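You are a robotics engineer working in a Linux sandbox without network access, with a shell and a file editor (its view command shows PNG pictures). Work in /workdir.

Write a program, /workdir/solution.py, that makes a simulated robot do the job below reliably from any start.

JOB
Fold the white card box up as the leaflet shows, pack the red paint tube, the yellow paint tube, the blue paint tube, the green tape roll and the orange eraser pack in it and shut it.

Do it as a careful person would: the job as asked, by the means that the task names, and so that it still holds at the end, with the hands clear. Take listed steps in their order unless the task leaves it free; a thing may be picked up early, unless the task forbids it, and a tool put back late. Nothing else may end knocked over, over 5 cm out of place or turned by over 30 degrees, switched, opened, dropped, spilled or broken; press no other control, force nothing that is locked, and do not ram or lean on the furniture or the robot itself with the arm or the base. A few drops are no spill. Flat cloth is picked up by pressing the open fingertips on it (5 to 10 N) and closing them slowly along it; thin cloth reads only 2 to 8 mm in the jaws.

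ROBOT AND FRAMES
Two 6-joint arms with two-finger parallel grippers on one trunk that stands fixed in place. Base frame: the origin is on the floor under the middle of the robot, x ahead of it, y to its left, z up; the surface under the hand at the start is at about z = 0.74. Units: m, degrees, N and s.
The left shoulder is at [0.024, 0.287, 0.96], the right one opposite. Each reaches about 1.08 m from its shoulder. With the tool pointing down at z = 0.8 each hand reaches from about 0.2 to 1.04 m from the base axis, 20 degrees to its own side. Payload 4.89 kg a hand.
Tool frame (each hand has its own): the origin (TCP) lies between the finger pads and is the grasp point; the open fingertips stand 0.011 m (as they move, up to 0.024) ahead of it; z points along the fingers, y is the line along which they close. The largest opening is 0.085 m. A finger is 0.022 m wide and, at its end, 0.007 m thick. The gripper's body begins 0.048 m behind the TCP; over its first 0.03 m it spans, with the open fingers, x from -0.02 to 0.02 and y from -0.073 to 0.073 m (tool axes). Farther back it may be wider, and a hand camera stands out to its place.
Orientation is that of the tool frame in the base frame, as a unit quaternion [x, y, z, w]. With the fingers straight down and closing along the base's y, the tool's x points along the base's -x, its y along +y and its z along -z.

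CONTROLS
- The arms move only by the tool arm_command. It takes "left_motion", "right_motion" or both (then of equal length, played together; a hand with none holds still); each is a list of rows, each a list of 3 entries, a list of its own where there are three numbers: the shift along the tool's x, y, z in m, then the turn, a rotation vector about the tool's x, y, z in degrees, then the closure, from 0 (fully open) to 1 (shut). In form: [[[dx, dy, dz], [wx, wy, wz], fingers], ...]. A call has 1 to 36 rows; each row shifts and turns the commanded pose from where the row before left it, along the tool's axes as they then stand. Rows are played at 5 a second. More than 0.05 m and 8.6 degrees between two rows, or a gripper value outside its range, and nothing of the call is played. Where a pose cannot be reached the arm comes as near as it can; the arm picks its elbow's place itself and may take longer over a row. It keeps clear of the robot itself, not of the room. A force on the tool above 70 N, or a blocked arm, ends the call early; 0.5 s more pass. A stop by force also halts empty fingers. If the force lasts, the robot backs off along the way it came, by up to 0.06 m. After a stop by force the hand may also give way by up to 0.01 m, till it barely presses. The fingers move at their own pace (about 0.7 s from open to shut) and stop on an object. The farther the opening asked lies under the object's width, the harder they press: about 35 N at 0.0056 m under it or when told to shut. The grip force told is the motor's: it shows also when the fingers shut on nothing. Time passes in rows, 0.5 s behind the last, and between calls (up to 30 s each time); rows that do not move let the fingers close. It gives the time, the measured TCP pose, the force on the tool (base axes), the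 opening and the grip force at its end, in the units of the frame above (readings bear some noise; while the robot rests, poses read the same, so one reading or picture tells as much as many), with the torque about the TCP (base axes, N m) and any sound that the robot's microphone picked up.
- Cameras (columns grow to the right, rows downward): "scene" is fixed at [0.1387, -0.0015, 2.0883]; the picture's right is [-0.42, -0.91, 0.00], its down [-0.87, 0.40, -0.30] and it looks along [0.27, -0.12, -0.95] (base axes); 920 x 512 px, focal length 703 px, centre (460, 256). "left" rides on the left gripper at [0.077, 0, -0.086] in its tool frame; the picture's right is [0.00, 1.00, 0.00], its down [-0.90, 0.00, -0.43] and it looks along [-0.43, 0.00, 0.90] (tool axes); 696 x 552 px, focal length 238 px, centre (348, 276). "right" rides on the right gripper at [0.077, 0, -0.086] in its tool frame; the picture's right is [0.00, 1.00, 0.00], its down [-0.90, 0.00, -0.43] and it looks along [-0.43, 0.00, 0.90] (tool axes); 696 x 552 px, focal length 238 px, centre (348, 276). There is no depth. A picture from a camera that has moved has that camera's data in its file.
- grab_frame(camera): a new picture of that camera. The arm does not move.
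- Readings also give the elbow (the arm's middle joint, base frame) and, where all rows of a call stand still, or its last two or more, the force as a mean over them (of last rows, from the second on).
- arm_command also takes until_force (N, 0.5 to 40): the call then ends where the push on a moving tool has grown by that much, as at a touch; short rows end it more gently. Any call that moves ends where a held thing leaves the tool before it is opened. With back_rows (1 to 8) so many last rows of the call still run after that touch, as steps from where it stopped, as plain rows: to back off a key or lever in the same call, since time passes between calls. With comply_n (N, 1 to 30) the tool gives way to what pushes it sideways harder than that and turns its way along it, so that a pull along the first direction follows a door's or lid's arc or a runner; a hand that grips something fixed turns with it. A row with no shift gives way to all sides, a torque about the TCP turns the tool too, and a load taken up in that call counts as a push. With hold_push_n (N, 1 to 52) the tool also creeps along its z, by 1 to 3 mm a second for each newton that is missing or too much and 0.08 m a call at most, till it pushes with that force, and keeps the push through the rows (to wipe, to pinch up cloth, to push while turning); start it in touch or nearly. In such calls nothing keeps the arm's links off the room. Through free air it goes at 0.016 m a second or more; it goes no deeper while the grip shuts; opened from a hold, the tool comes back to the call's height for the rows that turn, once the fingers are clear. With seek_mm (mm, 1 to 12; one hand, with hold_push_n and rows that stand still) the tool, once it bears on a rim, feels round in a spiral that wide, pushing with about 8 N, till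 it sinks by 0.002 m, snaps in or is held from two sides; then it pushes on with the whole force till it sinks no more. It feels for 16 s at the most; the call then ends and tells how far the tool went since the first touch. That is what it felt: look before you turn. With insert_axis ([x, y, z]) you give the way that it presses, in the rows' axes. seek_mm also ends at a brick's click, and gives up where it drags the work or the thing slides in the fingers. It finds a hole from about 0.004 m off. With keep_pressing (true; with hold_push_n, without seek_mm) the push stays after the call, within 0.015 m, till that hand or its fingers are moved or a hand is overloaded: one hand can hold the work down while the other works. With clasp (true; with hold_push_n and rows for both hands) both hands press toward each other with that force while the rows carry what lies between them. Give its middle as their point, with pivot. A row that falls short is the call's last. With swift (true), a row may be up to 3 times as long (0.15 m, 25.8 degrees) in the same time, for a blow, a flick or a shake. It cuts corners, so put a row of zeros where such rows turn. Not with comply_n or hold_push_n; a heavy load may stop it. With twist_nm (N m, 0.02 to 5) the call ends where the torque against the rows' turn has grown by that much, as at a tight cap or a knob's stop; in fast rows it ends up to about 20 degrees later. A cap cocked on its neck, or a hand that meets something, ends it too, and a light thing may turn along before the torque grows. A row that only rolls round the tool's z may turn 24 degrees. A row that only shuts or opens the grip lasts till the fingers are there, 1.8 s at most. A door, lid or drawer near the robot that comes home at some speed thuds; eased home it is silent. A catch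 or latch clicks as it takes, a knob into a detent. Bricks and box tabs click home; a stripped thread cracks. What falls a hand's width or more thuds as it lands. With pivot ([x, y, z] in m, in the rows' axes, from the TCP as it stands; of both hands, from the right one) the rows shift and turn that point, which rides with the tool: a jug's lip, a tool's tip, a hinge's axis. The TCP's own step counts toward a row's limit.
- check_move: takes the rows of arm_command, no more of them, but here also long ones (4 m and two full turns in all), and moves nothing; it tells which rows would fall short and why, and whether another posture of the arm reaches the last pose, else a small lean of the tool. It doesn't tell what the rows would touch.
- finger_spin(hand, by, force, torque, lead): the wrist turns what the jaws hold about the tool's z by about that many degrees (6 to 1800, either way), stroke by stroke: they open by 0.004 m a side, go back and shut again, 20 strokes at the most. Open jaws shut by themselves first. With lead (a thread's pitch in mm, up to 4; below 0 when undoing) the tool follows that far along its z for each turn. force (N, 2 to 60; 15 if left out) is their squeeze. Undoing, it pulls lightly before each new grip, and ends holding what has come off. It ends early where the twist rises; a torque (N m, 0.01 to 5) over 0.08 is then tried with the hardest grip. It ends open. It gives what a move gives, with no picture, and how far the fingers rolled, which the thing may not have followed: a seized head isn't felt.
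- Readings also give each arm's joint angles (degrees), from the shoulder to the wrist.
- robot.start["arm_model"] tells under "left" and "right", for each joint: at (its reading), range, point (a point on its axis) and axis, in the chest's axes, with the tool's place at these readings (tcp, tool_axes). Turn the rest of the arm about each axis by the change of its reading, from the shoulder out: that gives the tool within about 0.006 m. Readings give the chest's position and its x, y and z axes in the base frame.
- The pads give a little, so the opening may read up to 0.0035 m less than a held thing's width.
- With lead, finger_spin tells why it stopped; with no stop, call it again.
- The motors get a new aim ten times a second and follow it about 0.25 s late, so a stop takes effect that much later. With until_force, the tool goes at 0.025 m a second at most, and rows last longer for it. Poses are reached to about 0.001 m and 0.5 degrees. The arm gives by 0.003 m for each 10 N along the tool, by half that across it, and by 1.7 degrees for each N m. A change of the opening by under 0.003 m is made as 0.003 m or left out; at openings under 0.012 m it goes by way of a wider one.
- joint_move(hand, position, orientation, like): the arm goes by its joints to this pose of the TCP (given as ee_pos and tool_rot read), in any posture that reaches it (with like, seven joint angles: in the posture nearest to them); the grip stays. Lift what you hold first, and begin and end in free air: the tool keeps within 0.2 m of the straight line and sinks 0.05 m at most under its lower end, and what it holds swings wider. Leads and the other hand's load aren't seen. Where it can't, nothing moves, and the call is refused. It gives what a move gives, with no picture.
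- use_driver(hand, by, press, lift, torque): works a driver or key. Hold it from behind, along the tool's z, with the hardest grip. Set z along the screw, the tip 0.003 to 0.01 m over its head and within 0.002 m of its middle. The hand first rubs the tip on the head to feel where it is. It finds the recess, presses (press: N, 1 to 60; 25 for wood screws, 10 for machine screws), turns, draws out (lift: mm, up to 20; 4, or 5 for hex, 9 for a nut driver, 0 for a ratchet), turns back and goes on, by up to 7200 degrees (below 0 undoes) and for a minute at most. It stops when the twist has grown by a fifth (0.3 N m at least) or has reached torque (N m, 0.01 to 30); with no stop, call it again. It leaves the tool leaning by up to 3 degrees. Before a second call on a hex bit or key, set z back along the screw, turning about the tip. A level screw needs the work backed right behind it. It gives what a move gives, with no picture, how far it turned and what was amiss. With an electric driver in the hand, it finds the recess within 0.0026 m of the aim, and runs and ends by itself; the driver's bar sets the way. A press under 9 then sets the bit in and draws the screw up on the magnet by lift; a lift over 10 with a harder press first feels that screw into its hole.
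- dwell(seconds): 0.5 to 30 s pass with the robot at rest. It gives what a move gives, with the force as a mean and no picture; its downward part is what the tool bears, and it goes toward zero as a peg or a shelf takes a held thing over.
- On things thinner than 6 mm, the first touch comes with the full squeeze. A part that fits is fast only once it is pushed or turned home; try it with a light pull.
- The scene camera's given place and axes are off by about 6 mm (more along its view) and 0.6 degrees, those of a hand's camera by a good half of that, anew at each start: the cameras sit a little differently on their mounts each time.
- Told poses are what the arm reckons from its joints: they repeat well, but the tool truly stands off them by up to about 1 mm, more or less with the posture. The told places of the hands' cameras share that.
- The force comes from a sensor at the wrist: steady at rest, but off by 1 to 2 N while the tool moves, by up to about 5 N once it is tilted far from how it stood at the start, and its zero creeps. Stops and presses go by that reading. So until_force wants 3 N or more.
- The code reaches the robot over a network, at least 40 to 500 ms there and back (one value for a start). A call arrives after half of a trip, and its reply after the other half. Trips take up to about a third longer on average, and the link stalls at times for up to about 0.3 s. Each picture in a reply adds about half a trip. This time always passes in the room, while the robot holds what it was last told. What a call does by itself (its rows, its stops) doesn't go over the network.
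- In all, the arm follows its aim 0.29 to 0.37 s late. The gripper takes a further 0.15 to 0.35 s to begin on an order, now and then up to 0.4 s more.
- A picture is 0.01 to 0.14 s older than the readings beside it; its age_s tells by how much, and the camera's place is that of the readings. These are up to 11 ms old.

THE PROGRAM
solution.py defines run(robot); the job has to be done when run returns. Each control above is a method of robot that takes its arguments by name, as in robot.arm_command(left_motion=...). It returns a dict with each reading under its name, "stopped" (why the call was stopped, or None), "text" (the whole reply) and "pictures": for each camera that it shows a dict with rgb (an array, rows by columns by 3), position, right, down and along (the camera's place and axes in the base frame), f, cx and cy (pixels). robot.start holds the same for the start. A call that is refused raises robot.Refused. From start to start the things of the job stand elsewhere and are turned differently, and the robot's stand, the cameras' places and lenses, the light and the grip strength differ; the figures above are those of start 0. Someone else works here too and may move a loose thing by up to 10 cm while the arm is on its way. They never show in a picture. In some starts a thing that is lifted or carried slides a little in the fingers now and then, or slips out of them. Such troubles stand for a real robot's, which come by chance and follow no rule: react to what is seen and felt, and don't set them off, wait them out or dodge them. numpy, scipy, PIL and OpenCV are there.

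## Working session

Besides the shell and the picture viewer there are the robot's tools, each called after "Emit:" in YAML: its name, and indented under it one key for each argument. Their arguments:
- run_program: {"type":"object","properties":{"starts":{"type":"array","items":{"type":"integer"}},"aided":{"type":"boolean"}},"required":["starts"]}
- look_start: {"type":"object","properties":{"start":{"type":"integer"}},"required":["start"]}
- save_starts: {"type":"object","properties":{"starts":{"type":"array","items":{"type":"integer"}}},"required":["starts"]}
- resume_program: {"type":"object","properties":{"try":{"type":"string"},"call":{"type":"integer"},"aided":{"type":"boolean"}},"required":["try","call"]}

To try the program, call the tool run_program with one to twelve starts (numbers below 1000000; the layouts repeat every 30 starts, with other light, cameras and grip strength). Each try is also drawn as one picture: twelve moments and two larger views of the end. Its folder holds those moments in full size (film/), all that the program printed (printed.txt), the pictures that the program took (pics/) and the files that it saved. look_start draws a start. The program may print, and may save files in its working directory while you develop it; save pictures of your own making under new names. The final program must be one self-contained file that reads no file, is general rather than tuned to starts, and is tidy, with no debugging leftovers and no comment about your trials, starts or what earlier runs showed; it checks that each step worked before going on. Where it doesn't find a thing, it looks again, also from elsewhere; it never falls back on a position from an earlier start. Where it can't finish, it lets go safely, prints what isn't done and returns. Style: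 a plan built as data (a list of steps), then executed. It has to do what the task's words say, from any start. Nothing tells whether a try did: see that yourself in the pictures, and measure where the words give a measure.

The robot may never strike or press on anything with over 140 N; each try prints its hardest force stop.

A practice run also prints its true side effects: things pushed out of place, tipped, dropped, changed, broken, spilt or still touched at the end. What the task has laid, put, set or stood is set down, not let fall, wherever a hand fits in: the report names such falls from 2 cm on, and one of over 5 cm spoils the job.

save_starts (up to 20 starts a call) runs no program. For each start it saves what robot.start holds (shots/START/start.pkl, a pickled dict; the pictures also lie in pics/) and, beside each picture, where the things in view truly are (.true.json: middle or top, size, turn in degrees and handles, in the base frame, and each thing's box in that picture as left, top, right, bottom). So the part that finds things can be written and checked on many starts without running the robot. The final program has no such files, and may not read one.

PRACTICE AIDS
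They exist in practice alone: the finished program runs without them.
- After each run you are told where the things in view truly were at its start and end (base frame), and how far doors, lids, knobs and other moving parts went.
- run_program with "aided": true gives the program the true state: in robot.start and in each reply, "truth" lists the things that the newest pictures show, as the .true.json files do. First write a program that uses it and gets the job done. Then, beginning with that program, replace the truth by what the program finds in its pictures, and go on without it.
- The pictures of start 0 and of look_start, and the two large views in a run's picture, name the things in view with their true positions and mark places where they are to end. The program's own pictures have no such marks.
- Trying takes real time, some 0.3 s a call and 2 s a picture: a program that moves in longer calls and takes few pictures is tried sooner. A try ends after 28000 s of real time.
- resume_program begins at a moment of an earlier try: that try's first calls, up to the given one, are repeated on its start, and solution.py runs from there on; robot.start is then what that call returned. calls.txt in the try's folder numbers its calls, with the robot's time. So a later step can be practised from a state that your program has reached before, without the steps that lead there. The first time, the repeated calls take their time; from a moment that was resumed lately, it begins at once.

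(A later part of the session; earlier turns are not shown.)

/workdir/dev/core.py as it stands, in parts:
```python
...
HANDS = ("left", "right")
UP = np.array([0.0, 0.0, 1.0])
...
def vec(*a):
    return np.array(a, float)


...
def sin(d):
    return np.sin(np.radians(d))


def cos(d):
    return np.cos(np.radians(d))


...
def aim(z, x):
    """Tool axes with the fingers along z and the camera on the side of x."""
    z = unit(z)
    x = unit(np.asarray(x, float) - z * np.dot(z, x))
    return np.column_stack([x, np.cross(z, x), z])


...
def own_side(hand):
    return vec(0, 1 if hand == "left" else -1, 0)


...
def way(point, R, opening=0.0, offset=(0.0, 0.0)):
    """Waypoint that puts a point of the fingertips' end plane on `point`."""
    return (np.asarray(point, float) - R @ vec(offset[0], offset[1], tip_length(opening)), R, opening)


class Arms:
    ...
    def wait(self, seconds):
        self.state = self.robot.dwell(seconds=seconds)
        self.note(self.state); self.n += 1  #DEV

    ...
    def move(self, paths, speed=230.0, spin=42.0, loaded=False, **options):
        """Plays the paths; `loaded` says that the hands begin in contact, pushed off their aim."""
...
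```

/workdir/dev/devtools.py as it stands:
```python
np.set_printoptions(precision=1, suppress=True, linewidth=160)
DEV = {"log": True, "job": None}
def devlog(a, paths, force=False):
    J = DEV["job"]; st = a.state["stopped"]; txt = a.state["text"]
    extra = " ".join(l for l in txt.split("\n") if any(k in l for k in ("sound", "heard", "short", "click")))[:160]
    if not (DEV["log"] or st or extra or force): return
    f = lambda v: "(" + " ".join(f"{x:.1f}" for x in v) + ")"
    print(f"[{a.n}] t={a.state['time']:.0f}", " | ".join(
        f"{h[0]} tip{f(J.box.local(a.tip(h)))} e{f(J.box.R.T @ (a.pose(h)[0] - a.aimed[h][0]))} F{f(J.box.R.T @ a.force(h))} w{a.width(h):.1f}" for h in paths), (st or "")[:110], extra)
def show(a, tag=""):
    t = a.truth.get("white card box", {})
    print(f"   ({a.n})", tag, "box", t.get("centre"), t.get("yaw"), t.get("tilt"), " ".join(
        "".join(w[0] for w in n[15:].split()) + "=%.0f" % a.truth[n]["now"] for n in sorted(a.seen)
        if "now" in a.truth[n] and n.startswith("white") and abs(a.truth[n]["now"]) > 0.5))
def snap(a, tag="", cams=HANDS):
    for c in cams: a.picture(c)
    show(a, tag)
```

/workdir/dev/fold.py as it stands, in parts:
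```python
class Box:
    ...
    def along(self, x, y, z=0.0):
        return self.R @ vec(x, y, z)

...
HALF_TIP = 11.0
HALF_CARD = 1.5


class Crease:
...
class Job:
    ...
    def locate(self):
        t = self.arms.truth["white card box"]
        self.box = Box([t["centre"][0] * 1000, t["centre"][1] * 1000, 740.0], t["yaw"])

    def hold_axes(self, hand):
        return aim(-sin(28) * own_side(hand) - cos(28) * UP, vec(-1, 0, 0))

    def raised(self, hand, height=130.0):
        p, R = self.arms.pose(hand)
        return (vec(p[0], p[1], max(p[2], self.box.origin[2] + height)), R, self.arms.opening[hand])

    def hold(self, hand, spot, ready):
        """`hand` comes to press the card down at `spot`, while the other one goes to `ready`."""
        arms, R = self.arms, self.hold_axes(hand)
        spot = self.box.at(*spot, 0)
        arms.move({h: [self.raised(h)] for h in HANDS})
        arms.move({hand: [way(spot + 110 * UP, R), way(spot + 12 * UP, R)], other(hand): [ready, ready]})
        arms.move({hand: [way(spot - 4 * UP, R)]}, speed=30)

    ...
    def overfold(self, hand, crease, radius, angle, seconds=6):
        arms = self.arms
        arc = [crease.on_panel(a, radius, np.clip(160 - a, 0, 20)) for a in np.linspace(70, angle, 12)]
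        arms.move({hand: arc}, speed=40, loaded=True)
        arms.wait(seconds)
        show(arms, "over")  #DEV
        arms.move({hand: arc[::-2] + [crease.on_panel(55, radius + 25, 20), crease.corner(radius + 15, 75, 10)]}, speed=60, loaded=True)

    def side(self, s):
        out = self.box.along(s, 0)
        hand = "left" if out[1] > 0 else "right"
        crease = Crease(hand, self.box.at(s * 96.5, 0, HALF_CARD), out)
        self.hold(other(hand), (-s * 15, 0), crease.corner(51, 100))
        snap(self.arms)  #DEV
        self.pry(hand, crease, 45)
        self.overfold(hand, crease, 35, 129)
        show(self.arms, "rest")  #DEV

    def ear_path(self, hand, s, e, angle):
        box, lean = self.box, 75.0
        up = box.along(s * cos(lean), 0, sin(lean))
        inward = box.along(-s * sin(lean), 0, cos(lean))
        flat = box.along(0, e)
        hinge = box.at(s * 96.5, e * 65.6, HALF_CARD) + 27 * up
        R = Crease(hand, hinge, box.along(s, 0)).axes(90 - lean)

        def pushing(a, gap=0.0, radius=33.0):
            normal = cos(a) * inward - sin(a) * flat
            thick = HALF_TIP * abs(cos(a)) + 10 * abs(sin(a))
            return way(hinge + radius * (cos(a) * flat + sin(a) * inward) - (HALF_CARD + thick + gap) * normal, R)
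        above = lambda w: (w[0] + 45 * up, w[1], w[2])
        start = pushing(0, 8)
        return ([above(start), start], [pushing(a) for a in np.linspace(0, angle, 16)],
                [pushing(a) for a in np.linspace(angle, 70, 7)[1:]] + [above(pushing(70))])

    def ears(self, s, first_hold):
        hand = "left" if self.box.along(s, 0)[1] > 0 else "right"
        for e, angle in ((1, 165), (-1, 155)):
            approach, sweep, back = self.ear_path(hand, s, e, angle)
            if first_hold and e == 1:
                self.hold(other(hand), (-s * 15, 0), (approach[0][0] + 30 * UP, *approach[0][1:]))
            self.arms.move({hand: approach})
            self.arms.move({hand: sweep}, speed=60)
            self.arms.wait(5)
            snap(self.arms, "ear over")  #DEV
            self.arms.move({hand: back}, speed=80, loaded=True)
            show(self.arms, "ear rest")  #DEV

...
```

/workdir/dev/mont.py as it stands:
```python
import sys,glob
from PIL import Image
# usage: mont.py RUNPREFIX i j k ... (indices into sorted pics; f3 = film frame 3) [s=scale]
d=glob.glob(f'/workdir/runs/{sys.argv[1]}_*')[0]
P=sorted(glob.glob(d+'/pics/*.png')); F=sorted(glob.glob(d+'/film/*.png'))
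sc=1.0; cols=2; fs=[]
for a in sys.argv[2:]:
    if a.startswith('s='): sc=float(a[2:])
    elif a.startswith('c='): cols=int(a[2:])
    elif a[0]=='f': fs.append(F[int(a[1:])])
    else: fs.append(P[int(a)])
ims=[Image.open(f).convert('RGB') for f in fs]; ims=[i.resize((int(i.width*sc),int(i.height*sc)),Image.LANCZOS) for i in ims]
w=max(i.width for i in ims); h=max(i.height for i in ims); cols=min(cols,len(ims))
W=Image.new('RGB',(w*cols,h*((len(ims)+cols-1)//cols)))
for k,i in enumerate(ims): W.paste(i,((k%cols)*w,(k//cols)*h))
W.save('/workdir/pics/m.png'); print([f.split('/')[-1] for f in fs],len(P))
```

```bash
cd /workdir/dev
python3 - <<'E'
s=open('fold.py').read()
s=s.replace("self.overfold(hand, crease, 35, 129)","self.overfold(hand, crease, 39, 168)")
s=s.replace("""        arms.move({hand: arc}, speed=40, loaded=True)
        arms.wait(seconds)
""","""        arms.move({hand: arc}, speed=40, loaded=True)
        show(arms, "reached"); devlog(arms, [hand], True)  #DEV
        arms.wait(seconds)
        devlog(arms, [hand], True)  #DEV
""")
s=s.replace("box, lean = self.box, 75.0","box, lean = self.box, 88.0")
s=s.replace("+ 27 * up","+ 20 * up").replace("start = pushing(0, 8)","start = pushing(-45, 6)").replace("np.linspace(0, angle, 16)","np.linspace(-45, angle, 20)")
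s=s.replace("((1, 165), (-1, 155))","((1, 162), (-1, 160))")
open('fold.py','w').write(s)
E
cat > e3.py <<'E'
def run(robot):
    J=Job(robot); J.locate(); DEV['log']=False
    J.side(1); J.side(-1)
    J.ears(-1,False); J.ears(1,True)
    snap(J.arms,'end')
E
cat core.py devtools.py fold.py e3.py > ../solution.py
```

```text
(no output)
```

Emit:
run_program:
  starts: [8]
  aided: true

```text
start 8: the program ran to its end; ended at 125 s after 53 calls; force stops 1, the hardest at 89 N; side effects: kit box is still touched; picture: runs/014_start8/film.png
truly, at the start (base frame, m): white card box middle [0.532, -0.016, 0.741], turned -93.0 degrees; red paint tube middle [0.536, 0.268, 0.75], turned 150.0 degrees; white card box inside top [0.533, -0.016, 0.743], turned -93.0 degrees; yellow paint tube middle [0.399, 0.303, 0.75], turned -117.0 degrees; blue paint tube middle [0.766, 0.25, 0.75], turned 175.0 degrees; green tape roll middle [0.626, -0.249, 0.749], turned -163.0 degrees; orange eraser pack middle [0.704, -0.205, 0.749], turned 163.0 degrees; brass post bar middle [0.642, 0.412, 0.778], turned -90.0 degrees; leather washer middle [0.585, 0.412, 0.758], turned 90.0 degrees; white card box right lid wing middle [0.707, -0.134, 0.741], turned to 0.0 degrees (shut 90.0, open 0.0); white card box right back ear middle [0.617, -0.14, 0.741], turned to 0.0 degrees (shut 90.0, open 0.0); leather washer middle [0.535, 0.412, 0.758], turned 90.0 degrees; fittings board middle [0.545, 0.412, 0.749], turned -90.0 degrees; white card box left back ear middle [0.629, 0.098, 0.741], turned to 0.0 degrees (shut 90.0, open 0.0); brass thumb nut middle [0.485, 0.412, 0.754], turned 90.0 degrees; white card box left side middle [0.538, 0.103, 0.741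], turned to 0.0 degrees (shut 90.0, open 0.0)
truly, at the end (base frame, m): white card box middle [0.583, 0.007, 0.741], turned -97.0 degrees; red paint tube middle [0.536, 0.268, 0.75], turned 150.0 degrees; white card box inside top [0.584, 0.006, 0.743], turned -97.0 degrees; yellow paint tube middle [0.399, 0.303, 0.75], turned -117.0 degrees; blue paint tube middle [0.766, 0.25, 0.75], turned 175.0 degrees; green tape roll middle [0.626, -0.249, 0.749], turned -163.0 degrees; orange eraser pack middle [0.704, -0.208, 0.749], turned 168.0 degrees; white card box front wall middle [0.492, 0.018, 0.742], turned to 0.0 degrees (shut 90.0, open 0.0); white card box wall top middle [0.466, 0.021, 0.742], turned to 0.3 degrees (shut 90.0, open 0.0); white card box left front ear middle [0.515, 0.087, 0.766], turned to 67.3 degrees (shut 90.0, open 0.0); white card box right front ear middle [0.478, -0.073, 0.764], turned to 4.7 degrees (shut 90.0, open 0.0); white card box inner wall middle [0.441, 0.025, 0.742], turned to 0.1 degrees (shut 90.0, open 0.0); white card box right side middle [0.571, -0.088, 0.764], turned to 94.2 degrees (shut 90.0, open 0.0); white card box left side middle [0.595, 0.104, 0.764], turned to 86.3 degrees (shut 90.0, open 0.0); white card box left back ear middle [0.654, 0.071, 0.765], turned to 96.8 degrees (shut 90.0, open 0.0); white card box back wall middle [0.674, -0.005, 0.741], turned to -0.0 degrees (shut 90.0, open 0.0)
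truly, parts that move: white card box right lid wing turns from 90 (shut) to 0 (open) degrees: 0 at the start, 0 to 0.1 on the way, 0.1 at the end; white card box right back ear turns from 90 (shut) to 0 (open) degrees: 0 at the start, -76.8 to 0 on the way, -40.3 at the end; white card box left back ear turns from 90 (shut) to 0 (open) degrees: 0 at the start, -75.8 to 166.3 on the way, 96.8 at the end; white card box left side turns from 90 (shut) to 0 (open) degrees: 0 at the start, 0 to 159.9 on the way, 86.3 at the end; white card box front wall turns from 90 (shut) to 0 (open) degrees: -0 at the start, -0 to 0.2 on the way, 0 at the end; white card box back wall turns from 90 (shut) to 0 (open) degrees: -0 at the start, -0 to 0.2 on the way, -0 at the end; white card box wall top turns from 90 (shut) to 0 (open) degrees: -0 at the start, -0 to 0.6 on the way, 0.3 at the end; white card box right side turns from 90 (shut) to 0 (open) degrees: 0 at the start, 0 to 160.2 on the way, 94.2 at the end
   (5)  box [0.532, -0.016, 0.741] -93.0 0 
   (7) first box [0.532, -0.016, 0.741] -93.0 0 rs=8
   (8) ajar box [0.532, -0.016, 0.741] -93.0 0 rs=1
   (9) second box [0.532, -0.016, 0.741] -93.0 0 rs=42
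   (10) reached box [0.532, -0.015, 0.741] -93.0 0 rbe=-46 rfe=-46 rs=153
[10] t=21 r tip(73.0 -0.4 19.7) e(3.3 -0.5 8.6) F(13.4 -3.6 21.5) w0.0  
[11] t=27 r tip(70.6 -0.5 15.2) e(1.0 -0.6 4.1) F(7.0 -1.1 12.5) w0.0  
   (11) over box [0.532, -0.015, 0.741] -93.0 0 rbe=-77 rfe=-77 rs=160
   (12) rest box [0.532, -0.015, 0.741] -93.0 0 rbe=-43 rfe=-43 rs=94
   (17)  box [0.532, -0.015, 0.741] -93.0 0 rbe=-43 rfe=-43 rs=94
   (19) first box [0.532, -0.016, 0.742] -93.0 0 ls=8 rbe=-43 rfe=-43 rs=94
   (20) ajar box [0.532, -0.016, 0.741] -93.0 0 ls=1 rbe=-43 rfe=-43 rs=94
   (21) second box [0.532, -0.017, 0.742] -93.0 0 ls=42 rbe=-43 rfe=-43 rs=95
   (22) reached box [0.532, -0.017, 0.741] -93.0 0 lbe=-42 lfe=-42 ls=152 rbe=-43 rfe=-43 rs=95
[22] t=52 l tip(-73.2 0.3 20.8) e(-3.5 0.2 9.7) F(-12.6 -3.6 22.8) w0.0  
[23] t=59 l tip(-70.6 0.6 15.7) e(-1.0 0.5 4.6) F(-4.9 -0.5 11.7) w0.0  
   (23) over box [0.532, -0.017, 0.741] -93.0 0 lbe=-76 lfe=-76 ls=160 rbe=-43 rfe=-43 rs=95
   (24) rest box [0.532, -0.017, 0.741] -93.0 0 lbe=-42 lfe=-42 ls=94 rbe=-43 rfe=-43 rs=96
   (29) ear over box [0.531, -0.021, 0.741] -93.0 0 lbe=166 lfe=-42 ls=83 rbe=-43 rfe=-43 rs=101
   (30) ear rest box [0.531, -0.021, 0.741] -93.0 0 lbe=97 ls=83 rbe=-43 rfe=-43 rs=101
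   (35) ear over box [0.547, -0.024, 0.741] -102.0 0 lbe=97 lfe=117 ls=86 rfe=-43 rs=95
   (36) ear rest box [0.547, -0.024, 0.741] -102.0 0 lbe=97 lfe=67 ls=86 rfe=-43 rs=95
[41] t=101 r tip(136.9 78.6 42.3) e(64.7 39.5 20.0) F(-0.4 -1.1 4.7) w0.0 stopped in row 3 (right hand): the force on the tool passed its limit at 89 N (the readings are from after the 
   (44) ear over box [0.546, -0.024, 0.742] -102.0 0 lbe=97 lfe=67 ls=86 rbe=-19 rs=82
   (45) ear rest box [0.546, -0.023, 0.741] -102.0 0 lbe=97 lfe=67 ls=86 rbe=-40 rs=94
   (50) ear over box [0.583, 0.006, 0.741] -97.0 0 lbe=97 lfe=67 ls=86 rfe=27 rs=94 wt=1
   (51) ear rest box [0.583, 0.007, 0.741] -97.0 0 lbe=97 lfe=67 ls=86 rfe=5 rs=94
   (53) end box [0.583, 0.007, 0.741] -97.0 0 lbe=97 lfe=67 ls=86 rfe=5 rs=94
```

```bash
cd /workdir; head -22 $(ls -d runs/* | tail -1)/printed.txt
```

```text
   (5)  box [0.532, -0.016, 0.741] -93.0 0 
   (7) first box [0.532, -0.016, 0.741] -93.0 0 rs=8
   (8) ajar box [0.532, -0.016, 0.741] -93.0 0 rs=1
   (9) second box [0.532, -0.016, 0.741] -93.0 0 rs=42
   (10) reached box [0.532, -0.015, 0.741] -93.0 0 rbe=-46 rfe=-46 rs=153
[10] t=21 r tip(73.0 -0.4 19.7) e(3.3 -0.5 8.6) F(13.4 -3.6 21.5) w0.0  
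[11] t=27 r tip(70.6 -0.5 15.2) e(1.0 -0.6 4.1) F(7.0 -1.1 12.5) w0.0  
   (11) over box [0.532, -0.015, 0.741] -93.0 0 rbe=-77 rfe=-77 rs=160
   (12) rest box [0.532, -0.015, 0.741] -93.0 0 rbe=-43 rfe=-43 rs=94
   (17)  box [0.532, -0.015, 0.741] -93.0 0 rbe=-43 rfe=-43 rs=94
   (19) first box [0.532, -0.016, 0.742] -93.0 0 ls=8 rbe=-43 rfe=-43 rs=94
   (20) ajar box [0.532, -0.016, 0.741] -93.0 0 ls=1 rbe=-43 rfe=-43 rs=94
   (21) second box [0.532, -0.017, 0.742] -93.0 0 ls=42 rbe=-43 rfe=-43 rs=95
   (22) reached box [0.532, -0.017, 0.741] -93.0 0 lbe=-42 lfe=-42 ls=152 rbe=-43 rfe=-43 rs=95
[22] t=52 l tip(-73.2 0.3 20.8) e(-3.5 0.2 9.7) F(-12.6 -3.6 22.8) w0.0  
[23] t=59 l tip(-70.6 0.6 15.7) e(-1.0 0.5 4.6) F(-4.9 -0.5 11.7) w0.0  
   (23) over box [0.532, -0.017, 0.741] -93.0 0 lbe=-76 lfe=-76 ls=160 rbe=-43 rfe=-43 rs=95
   (24) rest box [0.532, -0.017, 0.741] -93.0 0 lbe=-42 lfe=-42 ls=94 rbe=-43 rfe=-43 rs=96
   (29) ear over box [0.531, -0.021, 0.741] -93.0 0 lbe=166 lfe=-42 ls=83 rbe=-43 rfe=-43 rs=101
   (30) ear rest box [0.531, -0.021, 0.741] -93.0 0 lbe=97 ls=83 rbe=-43 rfe=-43 rs=101
   (35) ear over box [0.547, -0.024, 0.741] -102.0 0 lbe=97 lfe=117 ls=86 rfe=-43 rs=95
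   (36) ear rest box [0.547, -0.024, 0.741] -102.0 0 lbe=97 lfe=67 ls=86 rfe=-43 rs=95
```

```bash
cd /workdir/dev
python3 - <<'E'
s=open('fold.py').read()
s=s.replace("return aim(-sin(28) * own_side(hand) - cos(28) * UP, vec(-1, 0, 0))","away = self.box.along(-1 if hand == 'left' else 1, 0)\n        return aim(-sin(35) * away - cos(35) * UP, -away)")
s=s.replace("way(spot + 110 * UP, R), way(spot + 12 * UP, R)]","way(spot + 110 * UP, R, 0, HEEL), way(spot + 12 * UP, R, 0, HEEL)]").replace("way(spot - 4 * UP, R)","way(spot - 6 * UP, R, 0, HEEL)")
s=s.replace("HALF_CARD = 1.5\n","HALF_CARD = 1.5\nHEEL = (-HALF_TIP, 0)\n")
s=s.replace("(-s * 15, 0)","(-s * 25, 0)").replace("39, 168","39, 162")
s=s.replace("""        arms.move({h: [self.raised(h)] for h in HANDS})
""","""        arms.move({h: [self.raised(h)] for h in HANDS}, loaded=True)
""")
open('fold.py','w').write(s)
E
cat > e3.py <<'E'
def run(robot):
    J=Job(robot); J.locate(); DEV['log']=False
    J.side(1); J.side(-1)
    DEV['log']=True
    J.ears(-1,False); J.ears(1,True)
    snap(J.arms,'end')
E
cat core.py devtools.py fold.py e3.py > ../solution.py
```

```text
(no output)
```

Emit:
run_program:
  starts: [8]
  aided: true

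```text
start 8: the program ran to its end; ended at 120 s after 53 calls; force stops 0; side effects: kit box is still touched; picture: runs/015_start8/film.png
truly, at the start (base frame, m): white card box middle [0.532, -0.016, 0.741], turned -93.0 degrees; red paint tube middle [0.536, 0.268, 0.75], turned 150.0 degrees; white card box inside top [0.533, -0.016, 0.743], turned -93.0 degrees; yellow paint tube middle [0.399, 0.303, 0.75], turned -117.0 degrees; blue paint tube middle [0.766, 0.25, 0.75], turned 175.0 degrees; green tape roll middle [0.626, -0.249, 0.749], turned -163.0 degrees; orange eraser pack middle [0.704, -0.205, 0.749], turned 163.0 degrees; brass post bar middle [0.642, 0.412, 0.778], turned -90.0 degrees; leather washer middle [0.585, 0.412, 0.758], turned 90.0 degrees; white card box right lid wing middle [0.707, -0.134, 0.741], turned to 0.0 degrees (shut 90.0, open 0.0); white card box right back ear middle [0.617, -0.14, 0.741], turned to 0.0 degrees (shut 90.0, open 0.0); leather washer middle [0.535, 0.412, 0.758], turned 90.0 degrees; fittings board middle [0.545, 0.412, 0.749], turned -90.0 degrees; white card box left back ear middle [0.629, 0.098, 0.741], turned to 0.0 degrees (shut 90.0, open 0.0); brass thumb nut middle [0.485, 0.412, 0.754], turned 90.0 degrees; white card box left side middle [0.538, 0.103, 0.741], turned to 0.0 degrees (shut 90.0, open 0.0)
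truly, at the end (base frame, m): white card box middle [0.55, -0.019, 0.741], turned -104.0 degrees; red paint tube middle [0.536, 0.268, 0.75], turned 150.0 degrees; white card box inside top [0.552, -0.019, 0.743], turned -104.0 degrees; yellow paint tube middle [0.399, 0.303, 0.75], turned -117.0 degrees; blue paint tube middle [0.766, 0.25, 0.75], turned 175.0 degrees; green tape roll middle [0.626, -0.249, 0.749], turned -163.0 degrees; orange eraser pack middle [0.703, -0.208, 0.749], turned 166.0 degrees; white card box left front ear middle [0.49, 0.071, 0.765], turned to 60.0 degrees (shut 90.0, open 0.0); white card box left side middle [0.574, 0.075, 0.764], turned to 88.6 degrees (shut 90.0, open 0.0); white card box front wall middle [0.461, 0.003, 0.742], turned to 0.0 degrees (shut 90.0, open 0.0); white card box left back ear middle [0.63, 0.035, 0.765], turned to 93.7 degrees (shut 90.0, open 0.0); white card box wall top middle [0.436, 0.01, 0.742], turned to 0.0 degrees (shut 90.0, open 0.0); white card box back wall middle [0.639, -0.041, 0.741], turned to 0.0 degrees (shut 90.0, open 0.0); white card box inner wall middle [0.411, 0.016, 0.742], turned to -0.0 degrees (shut 90.0, open 0.0); white card box right side middle [0.527, -0.112, 0.764], turned to 91.9 degrees (shut 90.0, open 0.0); white card box right back ear middle [0.607, -0.148, 0.764], turned to -37.2 degrees (shut 90.0, open 0.0)
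truly, parts that move: white card box right lid wing turns from 90 (shut) to 0 (open) degrees: 0 at the start, 0 to 0 on the way, 0 at the end; white card box right back ear turns from 90 (shut) to 0 (open) degrees: 0 at the start, -68.4 to 0 on the way, -37.2 at the end; white card box left back ear turns from 90 (shut) to 0 (open) degrees: 0 at the start, -68.2 to 160.7 on the way, 93.7 at the end; white card box left side turns from 90 (shut) to 0 (open) degrees: 0 at the start, 0 to 157.5 on the way, 88.6 at the end; white card box front wall turns from 90 (shut) to 0 (open) degrees: -0 at the start, -0 to 0.2 on the way, 0 at the end; white card box back wall turns from 90 (shut) to 0 (open) degrees: -0 at the start, -0 to -0 on the way, 0 at the end; white card box wall top turns from 90 (shut) to 0 (open) degrees: -0 at the start, -0 to -0 on the way, 0 at the end; white card box right side turns from 90 (shut) to 0 (open) degrees: 0 at the start, 0 to 157.5 on the way, 91.9 at the end
-0.2 0.3 1.1) F(-0.8 -0.3 -0.3) w0.0  
[32] t=84 l tip(-71.3 -39.7 21.2) e(0.3 0.1 -1.2) F(0.1 -0.9 0.0) w0.0  
   (35) ear over box [0.55, -0.018, 0.741] -104.0 0 lfe=105 ls=89 rbe=-37 rfe=-37 rs=92
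[36] t=92 l tip(-72.1 -90.4 66.3) e(0.8 0.2 -1.0) F(-0.6 -0.2 -0.4) w0.0  
   (36) ear rest box [0.549, -0.018, 0.741] -104.0 0 lbe=94 lfe=60 rbe=-37 rfe=-37 rs=92
[37] t=93 l tip(-71.6 -90.0 105.2) e(0.4 0.4 -0.8) F(-1.0 -0.4 -0.7) w0.0 | r tip(17.2 4.9 110.5) e(0.4 0.1 0.1) F(-0.2 -0.7 -0.5) w0.0  
[38] t=96 l tip(-49.5 -59.1 110.1) e(-25.1 -52.6 94.6) F(-0.2 0.2 -0.3) w0.0 | r tip(60.4 36.0 105.7) e(-68.2 -43.4 7.4) F(0.0 -0.8 0.1) w0.0  right hand out of reach, approached as far as the arm can: row 9 (row 9: joint 6 at its end (1 is at the shoulder); short by 0.004 m and 8.0 degrees)
[39] t=101 l tip(-17.2 -1.4 8.9) e(-1.3 -1.2 8.5) F(-4.3 -9.4 23.7) w0.0  
[40] t=102 r tip(62.2 36.0 105.3) e(-64.9 -43.4 82.0) F(0.1 -0.5 0.1) w0.0  right hand out of reach, approached as far as the arm can: row 1 (row 1: joint 6 at its end (1 is at the shoulder); short by 0.005 m and 8.0 degrees)
[41] t=103 r tip(64.0 37.0 104.9) e(0.6 -8.1 79.4) F(-0.3 -0.4 0.0) w0.0  right hand out of reach, approached as far as the arm can: row 1 (row 1: joint 6 at its end (1 is at the shoulder); short by 0.007 m and 8.0 degrees)
   (44) ear over box [0.55, -0.019, 0.741] -104.0 0 lbe=94 lfe=60 ls=89 rbe=-37 rs=92
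[45] t=110 r tip(60.6 27.0 104.3) e(-2.9 -69.9 33.8) F(0.4 -0.1 -0.7) w0.0  right hand out of reach, approached as far as the arm can: row 2 (row 2: joint 6 at its end (1 is at the shoulder); short by 0.011 m and 1.0 degrees)
   (45) ear rest box [0.55, -0.019, 0.741] -104.0 0 lbe=94 lfe=60 ls=89 rbe=-37 rs=92
[46] t=111 r tip(62.0 27.5 103.9) e(-65.0 94.5 80.7) F(-0.2 -0.5 0.2) w0.0  right hand out of reach, approached as far as the arm can: row 1 (row 1: joint 6 at its end (1 is at the shoulder); short by 0.008 m and 8.0 degrees)
[47] t=112 r tip(64.4 27.3 103.2) e(2.1 61.0 77.7) F(-0.1 -0.2 0.0) w0.0  right hand out of reach, approached as far as the arm can: row 1 (row 1: joint 6 at its end (1 is at the shoulder); short by 0.009 m and 8.0 degrees)
   (50) ear over box [0.55, -0.019, 0.741] -104.0 0 lbe=94 lfe=60 ls=89 rbe=-37 rs=92
[51] t=120 r tip(126.3 37.9 127.8) e(62.8 122.5 57.4) F(-0.1 -0.5 -0.8) w0.0  
   (51) ear rest box [0.55, -0.019, 0.741] -104.0 0 lbe=94 lfe=60 ls=89 rbe=-37 rs=92
   (53) end box [0.55, -0.019, 0.741] -104.0 0 lbe=94 lfe=60 ls=89 rbe=-37 rs=92
```

```bash
cd /workdir; echo ------; cat dev/core.py; echo ------; cat dev/devtools.py
```

```text
------
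import numpy as np
import cv2
from scipy.spatial.transform import Rotation

HANDS = ("left", "right")
UP = np.array([0.0, 0.0, 1.0])
FULL = 85.3


def vec(*a):
    return np.array(a, float)


def unit(v):
    v = np.asarray(v, float)
    return v / np.linalg.norm(v)


def sin(d):
    return np.sin(np.radians(d))


def cos(d):
    return np.cos(np.radians(d))


def turn(axis, degrees):
    return Rotation.from_rotvec(unit(axis) * np.radians(degrees)).as_matrix()


def angle_between(a, b):
    return np.degrees(Rotation.from_matrix(a.T @ b).magnitude())


def aim(z, x):
    """Tool axes with the fingers along z and the camera on the side of x."""
    z = unit(z)
    x = unit(np.asarray(x, float) - z * np.dot(z, x))
    return np.column_stack([x, np.cross(z, x), z])


def other(hand):
    return HANDS[hand == "left"]


def own_side(hand):
    return vec(0, 1 if hand == "left" else -1, 0)


def tip_length(opening):
    return 24.2 - 61.0 * (1 - np.sqrt(1 - ((opening / 2 - 5) / 61.0) ** 2))


def way(point, R, opening=0.0, offset=(0.0, 0.0)):
    """Waypoint that puts a point of the fingertips' end plane on `point`."""
    return (np.asarray(point, float) - R @ vec(offset[0], offset[1], tip_length(opening)), R, opening)


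class Arms:
    """Both arms, driven through waypoints (TCP place, tool axes, opening) in the base frame, mm."""

    def __init__(self, robot):
        self.robot = robot
        self.state = robot.start
        self.aimed = {h: self.pose(h) for h in HANDS}
        self.opening = {h: min(self.width(h), FULL) for h in HANDS}
        self.truth = {}; self.note(robot.start); self.n = 0  #DEV

    def note(self, rep):  #DEV
        self.seen = [t["name"] for t in rep.get("truth") or []]  #DEV
        self.truth.update({t["name"]: t for t in rep.get("truth") or []})  #DEV

    def pose(self, hand):
        return (1000 * np.array(self.state[hand + "_ee_pos"]),
                Rotation.from_quat(self.state[hand + "_tool_rot"]).as_matrix())

    def tip(self, hand):
        p, R = self.pose(hand)
        return p + R[:, 2] * tip_length(self.width(hand))

    def width(self, hand):
        return 1000 * self.state[hand + "_width"]

    def force(self, hand):
        return np.array(self.state[hand + "_contact_force"])

    def wait(self, seconds):
        self.state = self.robot.dwell(seconds=seconds)
        self.note(self.state); self.n += 1  #DEV

    def picture(self, camera):
        rep = self.robot.grab_frame(camera=camera); self.note(rep); self.n += 1  #DEV
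        return rep["pictures"][camera]

    def _sample(self, paths, speed, spin):
        now = {h: (*self.aimed[h], self.opening[h]) for h in paths}
        rows = {h: [] for h in paths}
        for i in range(max(map(len, paths.values()))):
            goal = {h: path[min(i, len(path) - 1)] for h, path in paths.items()}
            count = int(np.ceil(max(max(np.linalg.norm(goal[h][0] - now[h][0]) / min(speed / 5, 48),
                                        angle_between(now[h][1], goal[h][1]) / min(spin / 5, 8.4), 0.5)
                                    for h in paths)))
            for h in paths:
                (p, R, w), (q, Q, v) = now[h], goal[h]
                roll = Rotation.from_matrix(R.T @ Q).as_rotvec()
                rows[h] += [(p + (q - p) * t, R @ Rotation.from_rotvec(roll * t).as_matrix(), w + (v - w) * t)
                            for t in np.arange(1, count + 1) / count]
            now = goal
        return rows

    def move(self, paths, speed=230.0, spin=42.0, loaded=False, **options):
        """Plays the paths; `loaded` says that the hands begin in contact, pushed off their aim."""
        if not loaded:
            self.aimed.update({h: self.pose(h) for h in paths})
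        rows = self._sample(paths, speed, spin)
        for first in range(0, max(map(len, rows.values())), 36):
            motion = {}
            for h in paths:
                motion[h + "_motion"] = []
                for q, Q, w in rows[h][first:first + 36]:
                    p, R = self.aimed[h]
                    motion[h + "_motion"].append([(R.T @ (q - p) / 1000).tolist(),
                                                  Rotation.from_matrix(R.T @ Q).as_rotvec(degrees=True).tolist(),
                                                  float(np.clip(1 - w / FULL, 0, 1))])
                    self.aimed[h], self.opening[h] = (q, Q), w
            self.state = self.robot.arm_command(**motion, **options)
            self.note(self.state); self.n += 1; devlog(self, paths)  #DEV
            if self.state["stopped"]:
                self.aimed.update({h: self.pose(h) for h in paths})
                return False
        return True
------
np.set_printoptions(precision=1, suppress=True, linewidth=160)
DEV = {"log": True, "job": None}
def devlog(a, paths, force=False):
    J = DEV["job"]; st = a.state["stopped"]; txt = a.state["text"]
    extra = " ".join(l for l in txt.split("\n") if any(k in l for k in ("sound", "heard", "short", "click")))[:160]
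    if not (DEV["log"] or st or extra or force): return
    f = lambda v: "(" + " ".join(f"{x:.1f}" for x in v) + ")"
    print(f"[{a.n}] t={a.state['time']:.0f}", " | ".join(
        f"{h[0]} tip{f(J.box.local(a.tip(h)))} e{f(J.box.R.T @ (a.pose(h)[0] - a.aimed[h][0]))} F{f(J.box.R.T @ a.force(h))} w{a.width(h):.1f}" for h in paths), (st or "")[:110], extra)
def show(a, tag=""):
    t = a.truth.get("white card box", {})
    print(f"   ({a.n})", tag, "box", t.get("centre"), t.get("yaw"), t.get("tilt"), " ".join(
        "".join(w[0] for w in n[15:].split()) + "=%.0f" % a.truth[n]["now"] for n in sorted(a.seen)
        if "now" in a.truth[n] and n.startswith("white") and abs(a.truth[n]["now"]) > 0.5))
def snap(a, tag="", cams=HANDS):
    for c in cams: a.picture(c)
    show(a, tag)
```

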